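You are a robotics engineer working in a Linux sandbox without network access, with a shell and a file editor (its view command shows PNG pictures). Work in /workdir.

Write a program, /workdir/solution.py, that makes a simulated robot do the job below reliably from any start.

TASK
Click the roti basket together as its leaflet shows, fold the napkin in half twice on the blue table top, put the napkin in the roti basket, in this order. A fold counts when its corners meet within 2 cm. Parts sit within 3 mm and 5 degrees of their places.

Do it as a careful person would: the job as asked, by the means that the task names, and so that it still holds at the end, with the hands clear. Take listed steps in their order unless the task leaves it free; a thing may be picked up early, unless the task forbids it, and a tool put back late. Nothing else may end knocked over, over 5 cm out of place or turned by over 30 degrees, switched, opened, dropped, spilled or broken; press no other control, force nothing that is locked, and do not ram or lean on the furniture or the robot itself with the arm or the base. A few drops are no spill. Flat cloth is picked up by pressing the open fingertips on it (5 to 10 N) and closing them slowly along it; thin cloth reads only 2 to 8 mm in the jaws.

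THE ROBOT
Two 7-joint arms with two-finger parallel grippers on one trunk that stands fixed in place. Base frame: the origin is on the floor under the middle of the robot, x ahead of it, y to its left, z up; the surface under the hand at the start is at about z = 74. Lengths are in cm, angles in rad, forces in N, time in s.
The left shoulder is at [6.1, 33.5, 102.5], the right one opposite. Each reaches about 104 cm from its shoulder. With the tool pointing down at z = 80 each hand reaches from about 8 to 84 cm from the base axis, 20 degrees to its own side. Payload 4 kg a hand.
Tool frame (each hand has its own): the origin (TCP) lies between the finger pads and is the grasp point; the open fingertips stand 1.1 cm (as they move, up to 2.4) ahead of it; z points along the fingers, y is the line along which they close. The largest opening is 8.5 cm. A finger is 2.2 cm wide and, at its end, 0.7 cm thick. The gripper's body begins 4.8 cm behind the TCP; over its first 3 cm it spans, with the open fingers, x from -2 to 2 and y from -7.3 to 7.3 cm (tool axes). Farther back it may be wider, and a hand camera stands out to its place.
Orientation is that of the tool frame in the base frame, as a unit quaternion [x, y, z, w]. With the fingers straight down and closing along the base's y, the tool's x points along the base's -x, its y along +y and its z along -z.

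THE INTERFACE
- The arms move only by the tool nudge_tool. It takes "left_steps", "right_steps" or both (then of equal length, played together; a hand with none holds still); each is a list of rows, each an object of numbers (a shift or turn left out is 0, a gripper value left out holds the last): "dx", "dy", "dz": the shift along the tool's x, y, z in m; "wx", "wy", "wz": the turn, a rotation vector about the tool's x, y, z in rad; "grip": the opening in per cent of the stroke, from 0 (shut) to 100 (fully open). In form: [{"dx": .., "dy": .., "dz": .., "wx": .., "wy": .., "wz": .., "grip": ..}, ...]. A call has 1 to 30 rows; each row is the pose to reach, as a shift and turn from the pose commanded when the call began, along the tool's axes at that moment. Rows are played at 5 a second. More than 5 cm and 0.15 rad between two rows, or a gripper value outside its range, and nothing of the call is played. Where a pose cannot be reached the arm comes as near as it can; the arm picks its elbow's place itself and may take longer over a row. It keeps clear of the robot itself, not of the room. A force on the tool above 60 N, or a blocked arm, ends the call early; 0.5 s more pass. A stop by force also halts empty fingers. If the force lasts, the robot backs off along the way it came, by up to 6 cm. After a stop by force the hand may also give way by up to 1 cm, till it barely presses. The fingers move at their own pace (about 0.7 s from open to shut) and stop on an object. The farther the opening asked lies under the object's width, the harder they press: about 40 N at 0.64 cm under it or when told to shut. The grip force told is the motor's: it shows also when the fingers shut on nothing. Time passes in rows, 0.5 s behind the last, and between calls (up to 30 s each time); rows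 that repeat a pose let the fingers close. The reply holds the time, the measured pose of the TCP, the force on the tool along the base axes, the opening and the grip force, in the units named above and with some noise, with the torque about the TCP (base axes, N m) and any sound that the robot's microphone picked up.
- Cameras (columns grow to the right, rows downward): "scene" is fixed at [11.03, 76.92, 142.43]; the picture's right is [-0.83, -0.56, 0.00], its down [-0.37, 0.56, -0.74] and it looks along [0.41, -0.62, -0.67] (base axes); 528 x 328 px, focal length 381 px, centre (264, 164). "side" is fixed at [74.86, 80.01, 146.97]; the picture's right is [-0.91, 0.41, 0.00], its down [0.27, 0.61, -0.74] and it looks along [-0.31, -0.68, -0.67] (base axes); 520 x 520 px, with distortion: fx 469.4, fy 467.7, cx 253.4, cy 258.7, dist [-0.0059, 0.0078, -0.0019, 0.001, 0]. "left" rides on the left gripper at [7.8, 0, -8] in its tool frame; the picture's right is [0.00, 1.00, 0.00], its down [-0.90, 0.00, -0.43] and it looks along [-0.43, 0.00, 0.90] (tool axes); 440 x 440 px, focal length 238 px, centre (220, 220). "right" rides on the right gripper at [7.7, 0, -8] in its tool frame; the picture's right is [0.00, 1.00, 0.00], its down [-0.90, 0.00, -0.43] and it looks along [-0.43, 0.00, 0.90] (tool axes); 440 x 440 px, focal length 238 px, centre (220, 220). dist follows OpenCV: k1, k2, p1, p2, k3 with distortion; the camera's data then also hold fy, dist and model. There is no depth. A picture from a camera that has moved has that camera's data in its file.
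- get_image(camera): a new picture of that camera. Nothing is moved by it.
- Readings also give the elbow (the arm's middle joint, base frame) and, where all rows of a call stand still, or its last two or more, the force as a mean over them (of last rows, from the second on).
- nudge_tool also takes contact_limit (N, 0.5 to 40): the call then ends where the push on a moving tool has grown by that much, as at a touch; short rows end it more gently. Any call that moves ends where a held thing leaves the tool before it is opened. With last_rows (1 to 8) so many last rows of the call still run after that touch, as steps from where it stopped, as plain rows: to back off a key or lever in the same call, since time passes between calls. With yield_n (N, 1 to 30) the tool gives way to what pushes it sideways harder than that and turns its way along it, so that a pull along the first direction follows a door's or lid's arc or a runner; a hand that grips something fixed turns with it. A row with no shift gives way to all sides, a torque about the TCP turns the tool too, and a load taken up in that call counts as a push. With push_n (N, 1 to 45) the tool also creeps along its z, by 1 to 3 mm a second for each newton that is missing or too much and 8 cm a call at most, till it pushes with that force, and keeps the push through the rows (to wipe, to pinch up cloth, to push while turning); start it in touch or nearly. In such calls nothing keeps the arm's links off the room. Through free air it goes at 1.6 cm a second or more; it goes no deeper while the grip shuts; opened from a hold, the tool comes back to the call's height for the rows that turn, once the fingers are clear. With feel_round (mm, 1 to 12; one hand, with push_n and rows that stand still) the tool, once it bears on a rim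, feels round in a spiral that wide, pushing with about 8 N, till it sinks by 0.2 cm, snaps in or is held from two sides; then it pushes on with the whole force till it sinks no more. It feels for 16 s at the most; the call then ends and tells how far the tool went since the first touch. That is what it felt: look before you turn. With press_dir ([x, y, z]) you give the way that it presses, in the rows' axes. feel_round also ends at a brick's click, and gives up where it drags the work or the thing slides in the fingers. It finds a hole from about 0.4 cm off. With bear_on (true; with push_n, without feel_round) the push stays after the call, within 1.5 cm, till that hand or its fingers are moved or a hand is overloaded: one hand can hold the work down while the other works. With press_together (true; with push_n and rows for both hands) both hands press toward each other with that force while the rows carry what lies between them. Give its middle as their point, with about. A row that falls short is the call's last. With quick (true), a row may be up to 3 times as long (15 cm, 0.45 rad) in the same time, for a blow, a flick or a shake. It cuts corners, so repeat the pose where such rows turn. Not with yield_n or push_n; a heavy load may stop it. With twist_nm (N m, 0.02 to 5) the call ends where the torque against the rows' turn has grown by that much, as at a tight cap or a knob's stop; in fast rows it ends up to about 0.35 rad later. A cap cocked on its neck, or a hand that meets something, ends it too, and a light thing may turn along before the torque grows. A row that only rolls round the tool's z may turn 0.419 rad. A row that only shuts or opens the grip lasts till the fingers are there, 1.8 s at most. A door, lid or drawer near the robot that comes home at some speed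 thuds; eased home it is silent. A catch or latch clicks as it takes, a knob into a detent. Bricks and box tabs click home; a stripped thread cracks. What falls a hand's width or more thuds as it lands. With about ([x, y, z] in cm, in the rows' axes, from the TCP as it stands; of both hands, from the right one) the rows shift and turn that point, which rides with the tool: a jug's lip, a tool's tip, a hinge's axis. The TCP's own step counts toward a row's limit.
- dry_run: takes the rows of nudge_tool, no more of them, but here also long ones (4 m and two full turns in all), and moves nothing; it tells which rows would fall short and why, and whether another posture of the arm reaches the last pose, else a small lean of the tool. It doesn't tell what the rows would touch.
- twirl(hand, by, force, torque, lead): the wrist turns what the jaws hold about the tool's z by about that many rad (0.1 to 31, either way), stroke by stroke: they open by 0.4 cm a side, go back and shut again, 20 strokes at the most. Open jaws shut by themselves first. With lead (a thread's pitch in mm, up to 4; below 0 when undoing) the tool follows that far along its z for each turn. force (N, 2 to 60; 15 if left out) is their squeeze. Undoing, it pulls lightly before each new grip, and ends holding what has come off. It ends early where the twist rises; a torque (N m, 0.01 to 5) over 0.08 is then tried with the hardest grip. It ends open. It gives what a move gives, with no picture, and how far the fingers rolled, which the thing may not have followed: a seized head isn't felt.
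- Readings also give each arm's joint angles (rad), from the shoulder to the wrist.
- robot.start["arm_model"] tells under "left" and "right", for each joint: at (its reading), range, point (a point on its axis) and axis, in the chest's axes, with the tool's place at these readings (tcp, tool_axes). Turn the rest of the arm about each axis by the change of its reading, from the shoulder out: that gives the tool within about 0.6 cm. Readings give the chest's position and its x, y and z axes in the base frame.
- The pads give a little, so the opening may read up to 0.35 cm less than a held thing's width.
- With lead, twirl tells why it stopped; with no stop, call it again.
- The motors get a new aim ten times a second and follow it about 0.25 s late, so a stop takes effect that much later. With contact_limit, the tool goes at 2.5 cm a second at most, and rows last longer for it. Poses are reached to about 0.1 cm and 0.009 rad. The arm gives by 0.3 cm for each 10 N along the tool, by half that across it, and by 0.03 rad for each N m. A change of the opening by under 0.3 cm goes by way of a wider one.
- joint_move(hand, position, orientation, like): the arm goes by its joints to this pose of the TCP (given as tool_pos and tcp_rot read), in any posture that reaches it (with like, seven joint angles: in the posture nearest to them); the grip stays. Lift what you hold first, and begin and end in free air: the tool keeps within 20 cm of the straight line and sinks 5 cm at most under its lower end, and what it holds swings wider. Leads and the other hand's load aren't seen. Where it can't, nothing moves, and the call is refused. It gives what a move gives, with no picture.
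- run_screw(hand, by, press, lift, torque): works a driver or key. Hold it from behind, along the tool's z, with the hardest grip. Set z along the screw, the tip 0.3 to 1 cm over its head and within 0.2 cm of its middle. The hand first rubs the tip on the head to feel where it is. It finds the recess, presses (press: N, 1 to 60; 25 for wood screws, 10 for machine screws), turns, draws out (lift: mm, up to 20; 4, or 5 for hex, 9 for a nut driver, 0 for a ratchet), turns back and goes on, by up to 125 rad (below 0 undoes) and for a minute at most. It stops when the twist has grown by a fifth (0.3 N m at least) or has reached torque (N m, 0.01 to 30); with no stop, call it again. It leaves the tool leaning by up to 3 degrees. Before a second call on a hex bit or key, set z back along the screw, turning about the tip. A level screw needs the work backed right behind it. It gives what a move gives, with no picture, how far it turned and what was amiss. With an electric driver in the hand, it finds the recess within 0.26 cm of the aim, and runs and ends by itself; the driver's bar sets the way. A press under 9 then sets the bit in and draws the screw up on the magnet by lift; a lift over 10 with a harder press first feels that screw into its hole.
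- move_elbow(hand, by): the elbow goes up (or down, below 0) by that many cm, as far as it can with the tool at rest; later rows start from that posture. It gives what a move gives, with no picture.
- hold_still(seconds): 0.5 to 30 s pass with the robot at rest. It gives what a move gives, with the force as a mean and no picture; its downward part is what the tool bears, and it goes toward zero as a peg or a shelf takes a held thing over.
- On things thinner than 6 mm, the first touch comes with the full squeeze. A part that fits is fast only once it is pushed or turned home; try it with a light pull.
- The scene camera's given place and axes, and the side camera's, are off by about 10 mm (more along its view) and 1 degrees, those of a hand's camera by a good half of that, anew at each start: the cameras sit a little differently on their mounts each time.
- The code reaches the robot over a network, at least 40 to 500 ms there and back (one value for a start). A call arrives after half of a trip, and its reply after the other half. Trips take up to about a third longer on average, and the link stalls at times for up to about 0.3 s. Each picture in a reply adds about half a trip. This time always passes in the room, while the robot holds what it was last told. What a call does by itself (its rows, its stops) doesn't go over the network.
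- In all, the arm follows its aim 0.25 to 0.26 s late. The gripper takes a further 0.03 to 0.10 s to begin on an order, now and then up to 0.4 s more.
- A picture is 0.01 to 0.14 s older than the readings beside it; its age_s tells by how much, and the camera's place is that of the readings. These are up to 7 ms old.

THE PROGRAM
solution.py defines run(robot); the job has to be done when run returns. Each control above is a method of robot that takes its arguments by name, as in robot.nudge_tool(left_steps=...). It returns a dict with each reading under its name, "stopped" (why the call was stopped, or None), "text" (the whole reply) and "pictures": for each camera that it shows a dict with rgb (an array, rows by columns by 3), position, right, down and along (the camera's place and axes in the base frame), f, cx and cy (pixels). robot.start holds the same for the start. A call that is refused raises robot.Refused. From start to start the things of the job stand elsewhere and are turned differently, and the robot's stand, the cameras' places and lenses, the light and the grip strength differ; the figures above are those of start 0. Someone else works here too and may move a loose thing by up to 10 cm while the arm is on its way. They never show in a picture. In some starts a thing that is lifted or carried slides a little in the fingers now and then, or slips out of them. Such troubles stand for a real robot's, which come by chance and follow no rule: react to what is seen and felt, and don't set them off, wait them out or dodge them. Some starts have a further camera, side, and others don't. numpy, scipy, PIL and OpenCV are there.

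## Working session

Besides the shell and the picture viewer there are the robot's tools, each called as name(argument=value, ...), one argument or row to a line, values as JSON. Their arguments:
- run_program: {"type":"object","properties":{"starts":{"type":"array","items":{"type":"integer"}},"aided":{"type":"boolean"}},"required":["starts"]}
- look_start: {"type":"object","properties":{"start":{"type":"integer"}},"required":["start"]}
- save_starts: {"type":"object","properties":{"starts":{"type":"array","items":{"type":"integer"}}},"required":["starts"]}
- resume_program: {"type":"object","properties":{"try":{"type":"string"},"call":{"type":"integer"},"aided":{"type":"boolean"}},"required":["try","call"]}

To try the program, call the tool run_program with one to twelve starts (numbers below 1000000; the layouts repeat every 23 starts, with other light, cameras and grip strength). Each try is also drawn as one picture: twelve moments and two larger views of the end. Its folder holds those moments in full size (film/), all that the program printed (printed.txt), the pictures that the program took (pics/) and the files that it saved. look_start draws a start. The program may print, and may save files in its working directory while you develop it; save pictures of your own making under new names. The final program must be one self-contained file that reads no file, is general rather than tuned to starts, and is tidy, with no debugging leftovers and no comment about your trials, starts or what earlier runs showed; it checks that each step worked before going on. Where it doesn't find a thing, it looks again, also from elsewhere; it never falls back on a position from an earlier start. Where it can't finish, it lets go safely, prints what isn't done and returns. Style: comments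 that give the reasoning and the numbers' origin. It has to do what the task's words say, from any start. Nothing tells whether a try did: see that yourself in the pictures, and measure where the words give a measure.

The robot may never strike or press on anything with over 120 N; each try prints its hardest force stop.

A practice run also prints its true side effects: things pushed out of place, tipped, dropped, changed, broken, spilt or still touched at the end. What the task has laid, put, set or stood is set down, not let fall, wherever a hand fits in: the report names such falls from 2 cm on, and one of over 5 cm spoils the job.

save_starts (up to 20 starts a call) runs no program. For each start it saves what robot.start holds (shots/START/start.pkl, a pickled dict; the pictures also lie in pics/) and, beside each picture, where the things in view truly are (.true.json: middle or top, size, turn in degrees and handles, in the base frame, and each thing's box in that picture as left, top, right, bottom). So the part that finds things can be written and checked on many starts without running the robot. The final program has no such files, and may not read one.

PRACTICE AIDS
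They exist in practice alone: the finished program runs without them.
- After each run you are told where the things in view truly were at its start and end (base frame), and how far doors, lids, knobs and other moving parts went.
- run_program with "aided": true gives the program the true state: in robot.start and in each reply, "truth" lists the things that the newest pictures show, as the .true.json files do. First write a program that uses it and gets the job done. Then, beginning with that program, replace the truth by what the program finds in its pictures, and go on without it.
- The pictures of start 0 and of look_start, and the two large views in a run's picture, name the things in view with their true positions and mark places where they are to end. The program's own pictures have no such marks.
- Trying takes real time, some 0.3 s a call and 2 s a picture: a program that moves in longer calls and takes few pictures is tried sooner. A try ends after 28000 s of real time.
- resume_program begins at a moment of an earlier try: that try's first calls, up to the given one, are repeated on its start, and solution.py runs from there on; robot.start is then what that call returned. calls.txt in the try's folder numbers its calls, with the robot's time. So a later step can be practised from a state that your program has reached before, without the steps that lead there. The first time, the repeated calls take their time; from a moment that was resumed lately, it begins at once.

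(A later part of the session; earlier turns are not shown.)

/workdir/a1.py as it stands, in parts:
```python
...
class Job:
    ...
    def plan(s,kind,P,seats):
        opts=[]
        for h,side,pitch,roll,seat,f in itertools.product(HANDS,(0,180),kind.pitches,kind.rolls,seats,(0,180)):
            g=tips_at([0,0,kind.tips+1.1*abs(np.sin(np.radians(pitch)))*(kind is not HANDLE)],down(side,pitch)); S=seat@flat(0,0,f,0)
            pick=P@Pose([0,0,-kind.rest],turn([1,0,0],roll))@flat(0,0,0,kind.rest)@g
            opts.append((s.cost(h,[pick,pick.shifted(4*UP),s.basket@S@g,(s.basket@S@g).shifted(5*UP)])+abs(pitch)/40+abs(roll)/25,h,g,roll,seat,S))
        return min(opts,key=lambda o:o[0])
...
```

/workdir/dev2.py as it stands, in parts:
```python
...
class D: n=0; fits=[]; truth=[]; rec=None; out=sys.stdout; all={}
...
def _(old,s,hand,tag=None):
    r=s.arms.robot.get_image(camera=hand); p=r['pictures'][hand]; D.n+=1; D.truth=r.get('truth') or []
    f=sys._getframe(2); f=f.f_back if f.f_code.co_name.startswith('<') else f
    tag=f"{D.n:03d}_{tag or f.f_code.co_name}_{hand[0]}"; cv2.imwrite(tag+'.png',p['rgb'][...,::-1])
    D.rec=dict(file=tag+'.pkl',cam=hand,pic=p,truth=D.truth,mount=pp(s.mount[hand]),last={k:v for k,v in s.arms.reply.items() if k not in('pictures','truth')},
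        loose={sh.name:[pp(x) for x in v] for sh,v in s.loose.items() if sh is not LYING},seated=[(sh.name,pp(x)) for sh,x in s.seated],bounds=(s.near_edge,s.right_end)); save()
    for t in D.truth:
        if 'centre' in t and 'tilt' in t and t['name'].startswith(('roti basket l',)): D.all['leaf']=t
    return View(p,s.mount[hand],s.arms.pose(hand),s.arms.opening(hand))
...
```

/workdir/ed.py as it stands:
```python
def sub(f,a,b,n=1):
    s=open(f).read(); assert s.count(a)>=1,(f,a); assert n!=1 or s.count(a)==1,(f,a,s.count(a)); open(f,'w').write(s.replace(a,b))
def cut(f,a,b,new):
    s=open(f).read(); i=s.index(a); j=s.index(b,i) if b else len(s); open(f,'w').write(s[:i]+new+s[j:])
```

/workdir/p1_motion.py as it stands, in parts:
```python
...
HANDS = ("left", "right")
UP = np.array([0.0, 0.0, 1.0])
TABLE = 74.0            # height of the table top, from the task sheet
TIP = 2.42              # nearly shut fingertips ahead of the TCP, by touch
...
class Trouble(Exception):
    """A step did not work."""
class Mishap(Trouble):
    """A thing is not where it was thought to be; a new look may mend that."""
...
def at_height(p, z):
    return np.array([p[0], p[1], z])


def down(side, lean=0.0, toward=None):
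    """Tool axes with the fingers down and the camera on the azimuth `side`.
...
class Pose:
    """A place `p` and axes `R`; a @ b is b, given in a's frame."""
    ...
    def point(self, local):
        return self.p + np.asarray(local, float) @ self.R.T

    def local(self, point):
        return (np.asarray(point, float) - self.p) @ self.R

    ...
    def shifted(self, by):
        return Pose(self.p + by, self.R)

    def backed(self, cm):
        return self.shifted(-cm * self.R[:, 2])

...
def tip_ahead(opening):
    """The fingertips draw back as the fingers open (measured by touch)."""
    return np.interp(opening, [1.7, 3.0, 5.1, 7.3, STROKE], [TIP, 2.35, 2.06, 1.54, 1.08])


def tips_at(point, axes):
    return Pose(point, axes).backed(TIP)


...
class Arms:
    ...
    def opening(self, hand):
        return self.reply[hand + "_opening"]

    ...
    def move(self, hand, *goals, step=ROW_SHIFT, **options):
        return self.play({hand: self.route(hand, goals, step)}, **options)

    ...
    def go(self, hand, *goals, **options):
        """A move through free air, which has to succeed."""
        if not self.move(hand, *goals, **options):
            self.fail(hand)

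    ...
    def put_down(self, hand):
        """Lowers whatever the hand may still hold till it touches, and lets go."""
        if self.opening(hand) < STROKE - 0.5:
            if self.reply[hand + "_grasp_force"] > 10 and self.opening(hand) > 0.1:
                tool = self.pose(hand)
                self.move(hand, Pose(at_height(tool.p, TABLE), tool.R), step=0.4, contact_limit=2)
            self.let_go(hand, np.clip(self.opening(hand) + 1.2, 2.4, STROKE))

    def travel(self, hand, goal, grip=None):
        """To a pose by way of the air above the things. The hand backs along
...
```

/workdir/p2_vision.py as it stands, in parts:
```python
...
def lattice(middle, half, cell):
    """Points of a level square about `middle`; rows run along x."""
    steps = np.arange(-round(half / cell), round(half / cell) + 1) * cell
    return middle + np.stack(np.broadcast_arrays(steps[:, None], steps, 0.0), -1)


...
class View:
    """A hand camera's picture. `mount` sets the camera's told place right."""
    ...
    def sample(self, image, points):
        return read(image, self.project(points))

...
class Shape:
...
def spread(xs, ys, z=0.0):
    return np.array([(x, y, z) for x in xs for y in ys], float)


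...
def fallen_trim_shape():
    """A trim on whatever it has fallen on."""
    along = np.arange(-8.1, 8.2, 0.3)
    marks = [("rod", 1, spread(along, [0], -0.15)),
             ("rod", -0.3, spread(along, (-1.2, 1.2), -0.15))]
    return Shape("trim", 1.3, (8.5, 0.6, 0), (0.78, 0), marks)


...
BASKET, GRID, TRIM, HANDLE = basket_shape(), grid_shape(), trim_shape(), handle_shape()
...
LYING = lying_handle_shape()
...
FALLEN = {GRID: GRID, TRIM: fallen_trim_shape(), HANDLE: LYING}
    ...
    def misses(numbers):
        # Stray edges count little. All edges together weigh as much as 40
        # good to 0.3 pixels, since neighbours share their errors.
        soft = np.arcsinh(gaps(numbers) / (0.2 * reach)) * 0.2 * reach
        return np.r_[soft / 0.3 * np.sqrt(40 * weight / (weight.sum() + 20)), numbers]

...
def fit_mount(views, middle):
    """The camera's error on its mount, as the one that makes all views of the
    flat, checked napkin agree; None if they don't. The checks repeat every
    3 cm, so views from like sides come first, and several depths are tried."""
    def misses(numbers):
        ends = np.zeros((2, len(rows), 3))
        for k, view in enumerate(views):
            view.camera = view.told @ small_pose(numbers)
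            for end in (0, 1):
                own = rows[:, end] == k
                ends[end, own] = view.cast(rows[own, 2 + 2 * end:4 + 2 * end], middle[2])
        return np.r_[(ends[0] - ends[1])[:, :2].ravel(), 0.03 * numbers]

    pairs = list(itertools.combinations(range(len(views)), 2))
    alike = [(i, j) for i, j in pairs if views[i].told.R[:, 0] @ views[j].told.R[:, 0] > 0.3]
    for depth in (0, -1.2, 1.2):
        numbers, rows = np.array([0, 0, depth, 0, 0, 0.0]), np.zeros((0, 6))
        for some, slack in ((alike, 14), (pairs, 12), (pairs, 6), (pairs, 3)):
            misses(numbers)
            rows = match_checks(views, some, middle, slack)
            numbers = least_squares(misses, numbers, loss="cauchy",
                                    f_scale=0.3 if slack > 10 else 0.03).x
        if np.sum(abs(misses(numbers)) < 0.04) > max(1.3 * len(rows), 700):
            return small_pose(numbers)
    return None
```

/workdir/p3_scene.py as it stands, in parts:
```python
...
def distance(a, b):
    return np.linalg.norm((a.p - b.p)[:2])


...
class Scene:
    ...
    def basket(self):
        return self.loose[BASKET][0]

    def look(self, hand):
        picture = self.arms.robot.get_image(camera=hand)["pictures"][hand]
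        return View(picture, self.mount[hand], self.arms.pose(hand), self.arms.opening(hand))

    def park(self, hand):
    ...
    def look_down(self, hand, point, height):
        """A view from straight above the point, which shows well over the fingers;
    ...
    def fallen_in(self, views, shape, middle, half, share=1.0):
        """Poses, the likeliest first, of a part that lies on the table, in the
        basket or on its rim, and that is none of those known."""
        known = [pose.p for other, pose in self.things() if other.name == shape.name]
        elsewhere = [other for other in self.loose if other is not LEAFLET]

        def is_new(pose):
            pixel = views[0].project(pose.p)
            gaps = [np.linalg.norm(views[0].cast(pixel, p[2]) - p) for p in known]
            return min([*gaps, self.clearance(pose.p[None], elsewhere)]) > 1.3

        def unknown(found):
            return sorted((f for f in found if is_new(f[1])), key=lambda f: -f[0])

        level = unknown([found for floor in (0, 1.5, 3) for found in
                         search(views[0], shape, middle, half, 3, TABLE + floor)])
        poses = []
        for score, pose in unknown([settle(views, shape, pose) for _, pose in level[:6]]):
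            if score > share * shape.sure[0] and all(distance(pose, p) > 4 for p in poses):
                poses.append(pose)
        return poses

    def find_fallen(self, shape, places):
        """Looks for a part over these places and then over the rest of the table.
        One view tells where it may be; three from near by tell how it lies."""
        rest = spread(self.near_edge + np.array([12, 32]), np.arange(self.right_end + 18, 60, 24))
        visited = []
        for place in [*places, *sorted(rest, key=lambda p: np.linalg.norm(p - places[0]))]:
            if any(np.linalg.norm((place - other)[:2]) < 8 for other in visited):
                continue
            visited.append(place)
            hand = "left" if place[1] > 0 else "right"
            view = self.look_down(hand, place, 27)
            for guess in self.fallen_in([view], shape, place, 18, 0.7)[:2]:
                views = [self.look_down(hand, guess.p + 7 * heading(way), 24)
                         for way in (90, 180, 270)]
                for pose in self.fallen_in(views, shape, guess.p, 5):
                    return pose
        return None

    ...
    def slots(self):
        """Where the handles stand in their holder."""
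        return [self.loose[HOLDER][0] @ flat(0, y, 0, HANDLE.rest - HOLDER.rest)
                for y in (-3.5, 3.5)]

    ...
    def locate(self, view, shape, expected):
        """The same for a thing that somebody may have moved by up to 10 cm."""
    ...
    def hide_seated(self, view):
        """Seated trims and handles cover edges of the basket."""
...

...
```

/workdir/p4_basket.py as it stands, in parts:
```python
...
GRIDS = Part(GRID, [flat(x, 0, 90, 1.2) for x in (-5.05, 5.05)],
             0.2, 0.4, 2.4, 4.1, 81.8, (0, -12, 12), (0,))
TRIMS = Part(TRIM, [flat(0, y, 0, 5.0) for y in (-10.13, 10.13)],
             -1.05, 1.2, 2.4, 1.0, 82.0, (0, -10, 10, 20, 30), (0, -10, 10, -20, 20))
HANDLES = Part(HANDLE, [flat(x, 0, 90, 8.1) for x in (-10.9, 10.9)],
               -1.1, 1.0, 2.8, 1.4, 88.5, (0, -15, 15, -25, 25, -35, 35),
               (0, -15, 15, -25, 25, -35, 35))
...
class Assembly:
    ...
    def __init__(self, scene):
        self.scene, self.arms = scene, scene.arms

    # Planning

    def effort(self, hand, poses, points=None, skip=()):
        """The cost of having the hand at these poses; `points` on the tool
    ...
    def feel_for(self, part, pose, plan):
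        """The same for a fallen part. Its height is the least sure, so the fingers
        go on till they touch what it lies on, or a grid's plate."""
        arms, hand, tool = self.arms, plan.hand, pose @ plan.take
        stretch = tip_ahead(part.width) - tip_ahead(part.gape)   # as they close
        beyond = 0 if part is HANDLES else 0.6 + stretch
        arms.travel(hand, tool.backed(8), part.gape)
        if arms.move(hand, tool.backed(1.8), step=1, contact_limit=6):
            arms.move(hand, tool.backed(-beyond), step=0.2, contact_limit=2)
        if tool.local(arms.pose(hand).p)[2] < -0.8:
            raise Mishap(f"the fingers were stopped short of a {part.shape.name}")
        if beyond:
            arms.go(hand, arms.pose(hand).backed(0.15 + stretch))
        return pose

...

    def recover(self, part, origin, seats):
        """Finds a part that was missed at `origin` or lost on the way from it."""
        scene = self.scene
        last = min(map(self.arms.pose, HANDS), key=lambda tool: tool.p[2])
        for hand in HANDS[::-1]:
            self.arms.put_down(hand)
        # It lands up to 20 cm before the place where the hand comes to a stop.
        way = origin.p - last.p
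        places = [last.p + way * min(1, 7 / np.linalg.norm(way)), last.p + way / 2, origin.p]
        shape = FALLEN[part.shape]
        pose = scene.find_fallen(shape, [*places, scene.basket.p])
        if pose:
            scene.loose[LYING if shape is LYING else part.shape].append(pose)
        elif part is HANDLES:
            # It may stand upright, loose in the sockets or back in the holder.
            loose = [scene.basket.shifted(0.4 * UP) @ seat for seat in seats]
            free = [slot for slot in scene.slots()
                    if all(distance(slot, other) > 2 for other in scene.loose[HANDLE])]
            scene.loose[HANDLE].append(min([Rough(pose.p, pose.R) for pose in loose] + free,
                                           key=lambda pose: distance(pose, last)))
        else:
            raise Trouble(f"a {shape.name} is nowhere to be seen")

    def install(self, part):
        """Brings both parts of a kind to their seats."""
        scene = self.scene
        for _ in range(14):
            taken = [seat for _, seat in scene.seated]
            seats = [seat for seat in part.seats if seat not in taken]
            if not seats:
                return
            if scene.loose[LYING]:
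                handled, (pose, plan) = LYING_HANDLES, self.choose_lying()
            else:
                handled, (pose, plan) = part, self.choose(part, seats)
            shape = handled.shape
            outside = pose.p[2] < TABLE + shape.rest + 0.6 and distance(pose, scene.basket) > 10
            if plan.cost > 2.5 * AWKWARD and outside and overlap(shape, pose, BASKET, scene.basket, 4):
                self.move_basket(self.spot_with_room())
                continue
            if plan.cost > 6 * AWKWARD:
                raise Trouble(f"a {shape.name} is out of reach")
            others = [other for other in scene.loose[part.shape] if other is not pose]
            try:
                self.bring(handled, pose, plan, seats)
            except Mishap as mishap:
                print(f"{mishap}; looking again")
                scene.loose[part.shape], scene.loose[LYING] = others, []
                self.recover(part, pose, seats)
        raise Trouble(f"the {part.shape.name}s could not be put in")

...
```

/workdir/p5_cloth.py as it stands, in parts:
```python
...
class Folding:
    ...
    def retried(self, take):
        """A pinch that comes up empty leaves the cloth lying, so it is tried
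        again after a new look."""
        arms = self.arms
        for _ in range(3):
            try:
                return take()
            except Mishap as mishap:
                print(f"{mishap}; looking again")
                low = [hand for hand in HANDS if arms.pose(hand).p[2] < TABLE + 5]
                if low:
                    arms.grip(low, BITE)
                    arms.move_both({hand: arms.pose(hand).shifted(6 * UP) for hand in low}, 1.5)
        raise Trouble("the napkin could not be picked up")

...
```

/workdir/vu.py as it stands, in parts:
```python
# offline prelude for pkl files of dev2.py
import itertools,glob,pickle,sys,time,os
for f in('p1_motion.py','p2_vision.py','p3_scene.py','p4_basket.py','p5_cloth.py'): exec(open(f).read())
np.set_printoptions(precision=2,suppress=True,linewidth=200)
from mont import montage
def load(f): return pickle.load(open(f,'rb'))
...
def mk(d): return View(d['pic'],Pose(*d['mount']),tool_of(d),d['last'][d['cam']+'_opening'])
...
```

View /workdir/v.png

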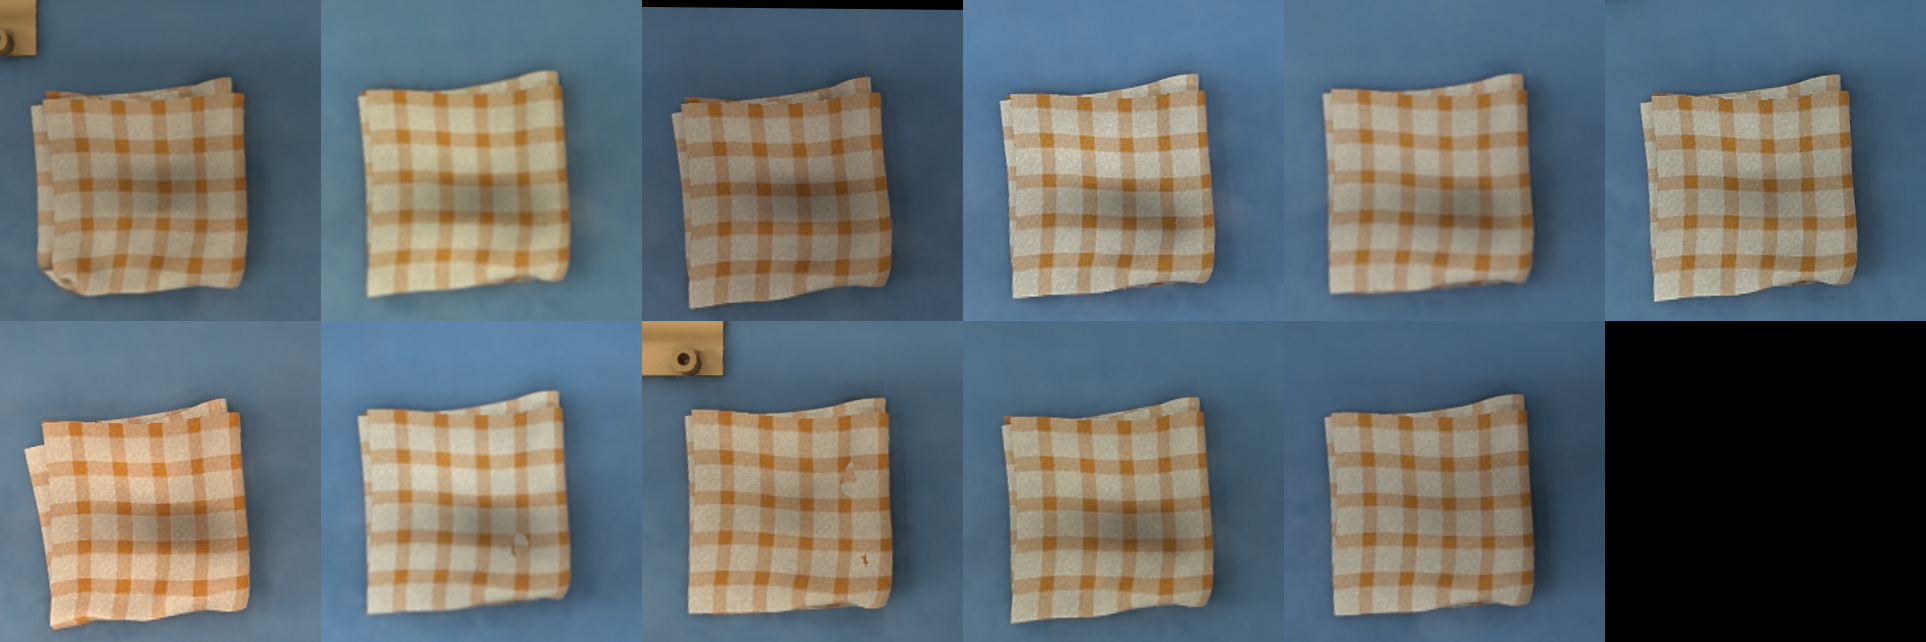

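```bash
cd /workdir && mkdir -p bak2 && cp p[1-6]_*.py bak2/ && cat > e1.py <<'E'
from ed import *
sub('p1_motion.py','import itertools\n','import itertools\nimport time\n')
# A
sub('p3_scene.py','''        picture = self.arms.robot.get_image(camera=hand)["pictures"][hand]
        return View(picture, self.mount[hand], self.arms.pose(hand), self.arms.opening(hand))
''','''        arms = self.arms
        time.sleep(0.3)     # a picture is up to 0.14 s old, and the arm still settles
        picture = arms.robot.get_image(camera=hand)["pictures"][hand]
        return View(picture, self.mount[hand], arms.pose(hand), arms.opening(hand))
''')
sub('dev2.py',"    r=s.arms.robot.get_image(camera=hand); p=r['pictures'][hand]; D.n+=1; D.truth","    time.sleep(0.3); r=s.arms.robot.get_image(camera=hand); p=r['pictures'][hand]; D.n+=1; D.truth")
sub('p2_vision.py','''        if np.sum(abs(misses(numbers)) < 0.04) > max(1.3 * len(rows), 700):''','''        print("   cal", len(rows), [round(float(np.mean(abs(misses(numbers)) < x)), 2) for x in (0.02, 0.04, 0.07)])  #DEV
        if np.sum(abs(misses(numbers)) < 0.07) > max(1.35 * len(rows), 700):''')
# B
sub('p2_vision.py','''    marks = [("rod", 1, spread(along, [0], -0.15)),
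             ("rod", -0.3, spread(along, (-1.2, 1.2), -0.15))]''','''    marks = [("rod", 1, spread(along, [0], -0.5)),
             ("rod", -0.3, spread(along, (-1.2, 1.2), -0.5))]''')
sub('p3_scene.py','for way in (90, 180, 270)]','for way in (70, 180, 290)]')
sub('p3_scene.py','for floor in (0, 1.5, 3) for','for floor in (0, 1.8, 3.6) for')
# E
cut('p4_basket.py','        arms, hand, tool = self.arms, plan.hand, pose @ plan.take\n        stretch','        if beyond:','''        arms, hand, tool = self.arms, plan.hand, pose @ plan.take
        gape = part.gape + 1.8 * (part is GRIDS)    # it may be one row of holes off
        stretch = tip_ahead(part.width) - tip_ahead(gape)   # as they close
        beyond = 0 if part is HANDLES else 0.6 + stretch
        arms.travel(hand, tool.backed(8), gape)
        if arms.move(hand, tool.backed(1.8), step=1, contact_limit=6):
            arms.move(hand, tool.backed(-beyond), step=0.2, contact_limit=2)
        if tool.local(arms.pose(hand).p)[2] < (-1.4 if part is TRIMS else -0.8):
            raise Mishap(f"the fingers were stopped short of a {part.shape.name}")
''')
cut('p4_basket.py','    def recover(self','    def install(self','''    def press_home(self, hand, part, seat):
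        """A part that slipped right over its seat may have dropped into it. Shut
        fingertips feel for its top, and snap it in if it is low enough."""
        arms, scene = self.arms, self.scene
        scene.locate(scene.hide_seated(scene.look_down(hand, scene.basket.p, 27)),
                     BASKET, scene.basket)
        top = (scene.basket @ seat).shifted(part.shape.top * UP)
        tool = min((tips_at(top.p, down(top.yaw + side, lean))
                    for side in (0, 90, 180, 270) for lean in (0, 15, -15)),
                   key=lambda tool: self.effort(hand, [tool]) + tool.R[2, 2])
        arms.travel(hand, tool.shifted(3 * UP), 0)
        arms.move(hand, tool.shifted(-0.1 * UP), step=0.17, contact_limit=3)
        if arms.reply["stopped"] and arms.pose(hand).p[2] < tool.p[2] + 0.7:
            arms.move(hand, tool.shifted(-0.5 * UP), step=0.17, contact_limit=14)
        arms.go(hand, tool.shifted(5 * UP), step=1.5)
        if arms.snaps > sum(shape is not GRID for shape, _ in scene.seated):
            scene.seated.append((part.shape, seat))
            return True
        return False

    def recover(self, part, origin, seats):
        """Finds a part that was missed at `origin` or lost on the way from it."""
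        scene, arms = self.scene, self.arms
        hand = min(HANDS, key=lambda hand: arms.pose(hand).p[2])
        last = arms.pose(hand).point([0, 0, TIP])
        for each in HANDS[::-1]:
            arms.put_down(each)
        for seat in seats if part is not GRIDS else ():
            over = np.linalg.norm((scene.basket @ seat).local(last)[:2]) < 2
            if over and self.press_home(hand, part, seat):
                return
        # It lands up to 20 cm before the place where the hand comes to a stop.
        way = origin.p - last
        places = [last + way * min(1, 7 / np.linalg.norm(way)), last + way / 2, origin.p]
        shape = FALLEN[part.shape]
        pose = scene.find_fallen(shape, [*places, scene.basket.p])
        if pose:
            scene.loose[LYING if shape is LYING else part.shape].append(pose)
        elif part is HANDLES and not self.tried_holder:
            # It may have dropped back into the holder, where it stands upright.
            self.tried_holder = True
            free = [slot for slot in scene.slots()
                    if all(distance(slot, other) > 2 for other in scene.loose[HANDLE])]
            scene.loose[HANDLE].append(min(free, key=lambda slot: distance(slot, origin)))
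        else:
            raise Trouble(f"a {shape.name} is nowhere to be seen")

''')
sub('p4_basket.py','''        self.scene, self.arms = scene, scene.arms

    # Planning''','''        self.scene, self.arms = scene, scene.arms
        self.tried_holder = False

    # Planning''')
E
python e1.py && grep -n "heard" runs/052_start40[12]/log.txt | cut -c1-60,130-220 | head -20; cat > t62.py <<'E'
from vu import *
ims=[]
for s in range(401,412):
    d=load(sorted(glob.glob(f'runs/052_start{s}/*look_down_r.pkl'))[-1]); v=mk(d); B=Pose(*d['loose']['basket'][0])
    P=lattice(at_height(B.p,TABLE+2),20,0.2); L=B.local(P); off=abs(L[...,:2]).max(-1)
    tan=v.sample(v.colour['tan'],P)>0.5; tan=cv2.morphologyEx(tan.astype(np.uint8),cv2.MORPH_OPEN,np.ones((3,3)))>0
    print(s,tan[off<10].sum()*0.04,tan[(off>11.8)&(off<18)].sum()*0.04, L[tan][:,:2].mean(0).round(1))
    im=v.sample(v.rgb,P).astype(np.uint8)[...,::-1].copy(); im2=im.copy(); im2[tan]=(0,255,0); ims.append(np.vstack([im,im2]))
cv2.imwrite('v.png',np.hstack(ims))
E
python t62.py
```

```text
runs/052_start401/log.txt:52:    ! r 237.7 [ 58.74 -32.33  8
runs/052_start401/log.txt:70:    ! r 304.4 [ 38.43 -31.81  8
runs/052_start401/log.txt:84:    ! r 367.4 [ 44.71 -42.59  8
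runs/052_start401/log.txt:104:    ! r 472.0 [ 61.76 -28.     as was asked; the commanded pose now lies on t ['heard: snap']
runs/052_start402/log.txt:75:    ! r 323.0 [ 46.29 -42.31  8as was asked; the commanded pose now lies on t ['heard: snap']
runs/052_start402/log.txt:86:    ! r 353.7 [ 66.65 -42.51  8
runs/052_start402/log.txt:100:    ! r 413.1 [ 65.15 -35.24  bears again, or is held from two sides; the com ['heard: snap']
runs/052_start402/log.txt:121:    ! r 517.1 [ 49.13 -49.86  ears again, or is held from two sides; the com ['heard: snap']
401 44.64 0.0 [-0.9 -1.6]
402 43.0 0.0 [-1.  -1.3]
403 55.08 0.0 [-2.1 -1.5]
404 45.92 0.0 [-1.5 -2.1]
405 44.2 0.0 [-1.7 -2.1]
406 52.6 0.0 [-0.9 -2.2]
407 41.96 0.0 [-1.6 -2.4]
408 50.120000000000005 0.0 [-1.4 -3. ]
409 53.64 0.0 [1.1 2.4]
410 45.800000000000004 0.0 [-1.1 -1.9]
411 57.92 0.0 [-1.5 -2.9]
```

View /workdir/v.png

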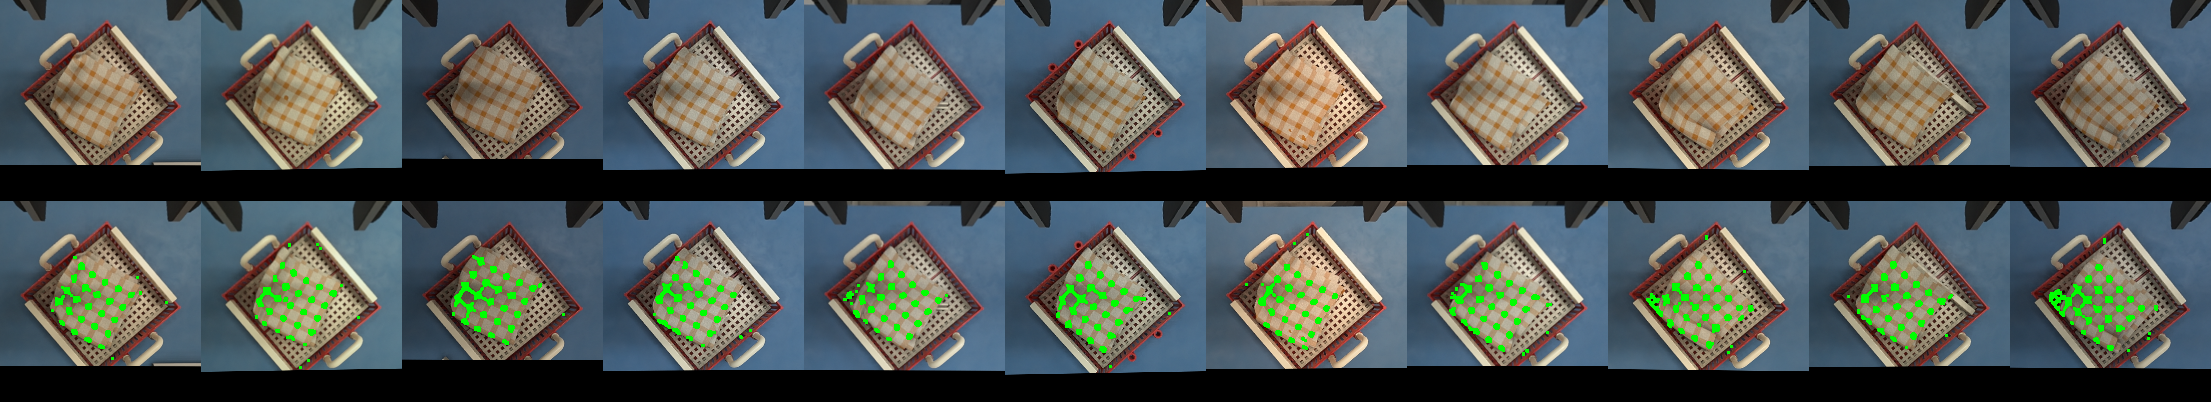

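```bash
cd /workdir; ls; cat build.sh; wc -l p*.py
```

```text
F
L
S
_m.py
a.png
a1.py
a2.py
bak1
bak2
base.py
build.sh
c1.py
c10.py
c11.py
c12.py
c13.py
c14.py
c15.py
c16.py
c17.py
c2.py
c3.py
c4.py
c5.py
c6.py
c7.py
c8.py
c9.py
cal.py
caltest.py
cbase.py
cl.py
crop.py
dev.py
dev2.py
e1.py
ed.py
l1.py
l10.py
l2.py
l3.py
l4.py
l5.py
l6.py
l7.py
l8.py
l9.py
lab.py
last.sh
lg.py
m1.py
m_a.txt
m_b.txt
mm.py
mock.py
mocka.py
mockb.py
mont.py
nl.py
o1.txt
o2.txt
old
p1_motion.py
p2_old.py.txt
p2_vision.py
p3_scene.py
p4_basket.py
p5_cloth.py
p5_old.txt
p6_main.py
pics
pin.py
q22.txt
q7.txt
r8.py
r9.py
runs
shots
solution.py
start0
t1.py
t2.py
t20.py
t21.py
t22.py
t23.py
t24.py
t25.py
t26.py
t3.py
t30.py
t4.py
t40.py
t41.py
t42.py
t43.py
t5.py
t50.py
t51.py
t52.py
t53.py
t54.py
t55.py
t56.py
t57.py
t58.py
t59.py
t6.py
t60.py
t61.py
t62.py
tab.py
tmp.png
tmp_grid.png
tmp_handle.png
tmp_trim.png
tr.py
trm.py
v
v.png
vt.py
vu.py
#!/bin/sh
# build.sh [dev main]: without arguments the final program
cd /workdir
if [ -n "$1" ]; then cat p1_*.py p2_*.py p3_*.py p4_*.py $(ls p5_*.py 2>/dev/null) p6_*.py dev2.py $1 > solution.py
else cat p[1-6]_*.py | grep -v '#DEV' > solution.py; fi
python -c "compile(open('solution.py').read(),'s','exec')" && wc -l solution.py
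  313 p1_motion.py
  500 p2_vision.py
  288 p3_scene.py
  579 p4_basket.py
  244 p5_cloth.py
   47 p6_main.py
   15 pin.py
 1986 total
```

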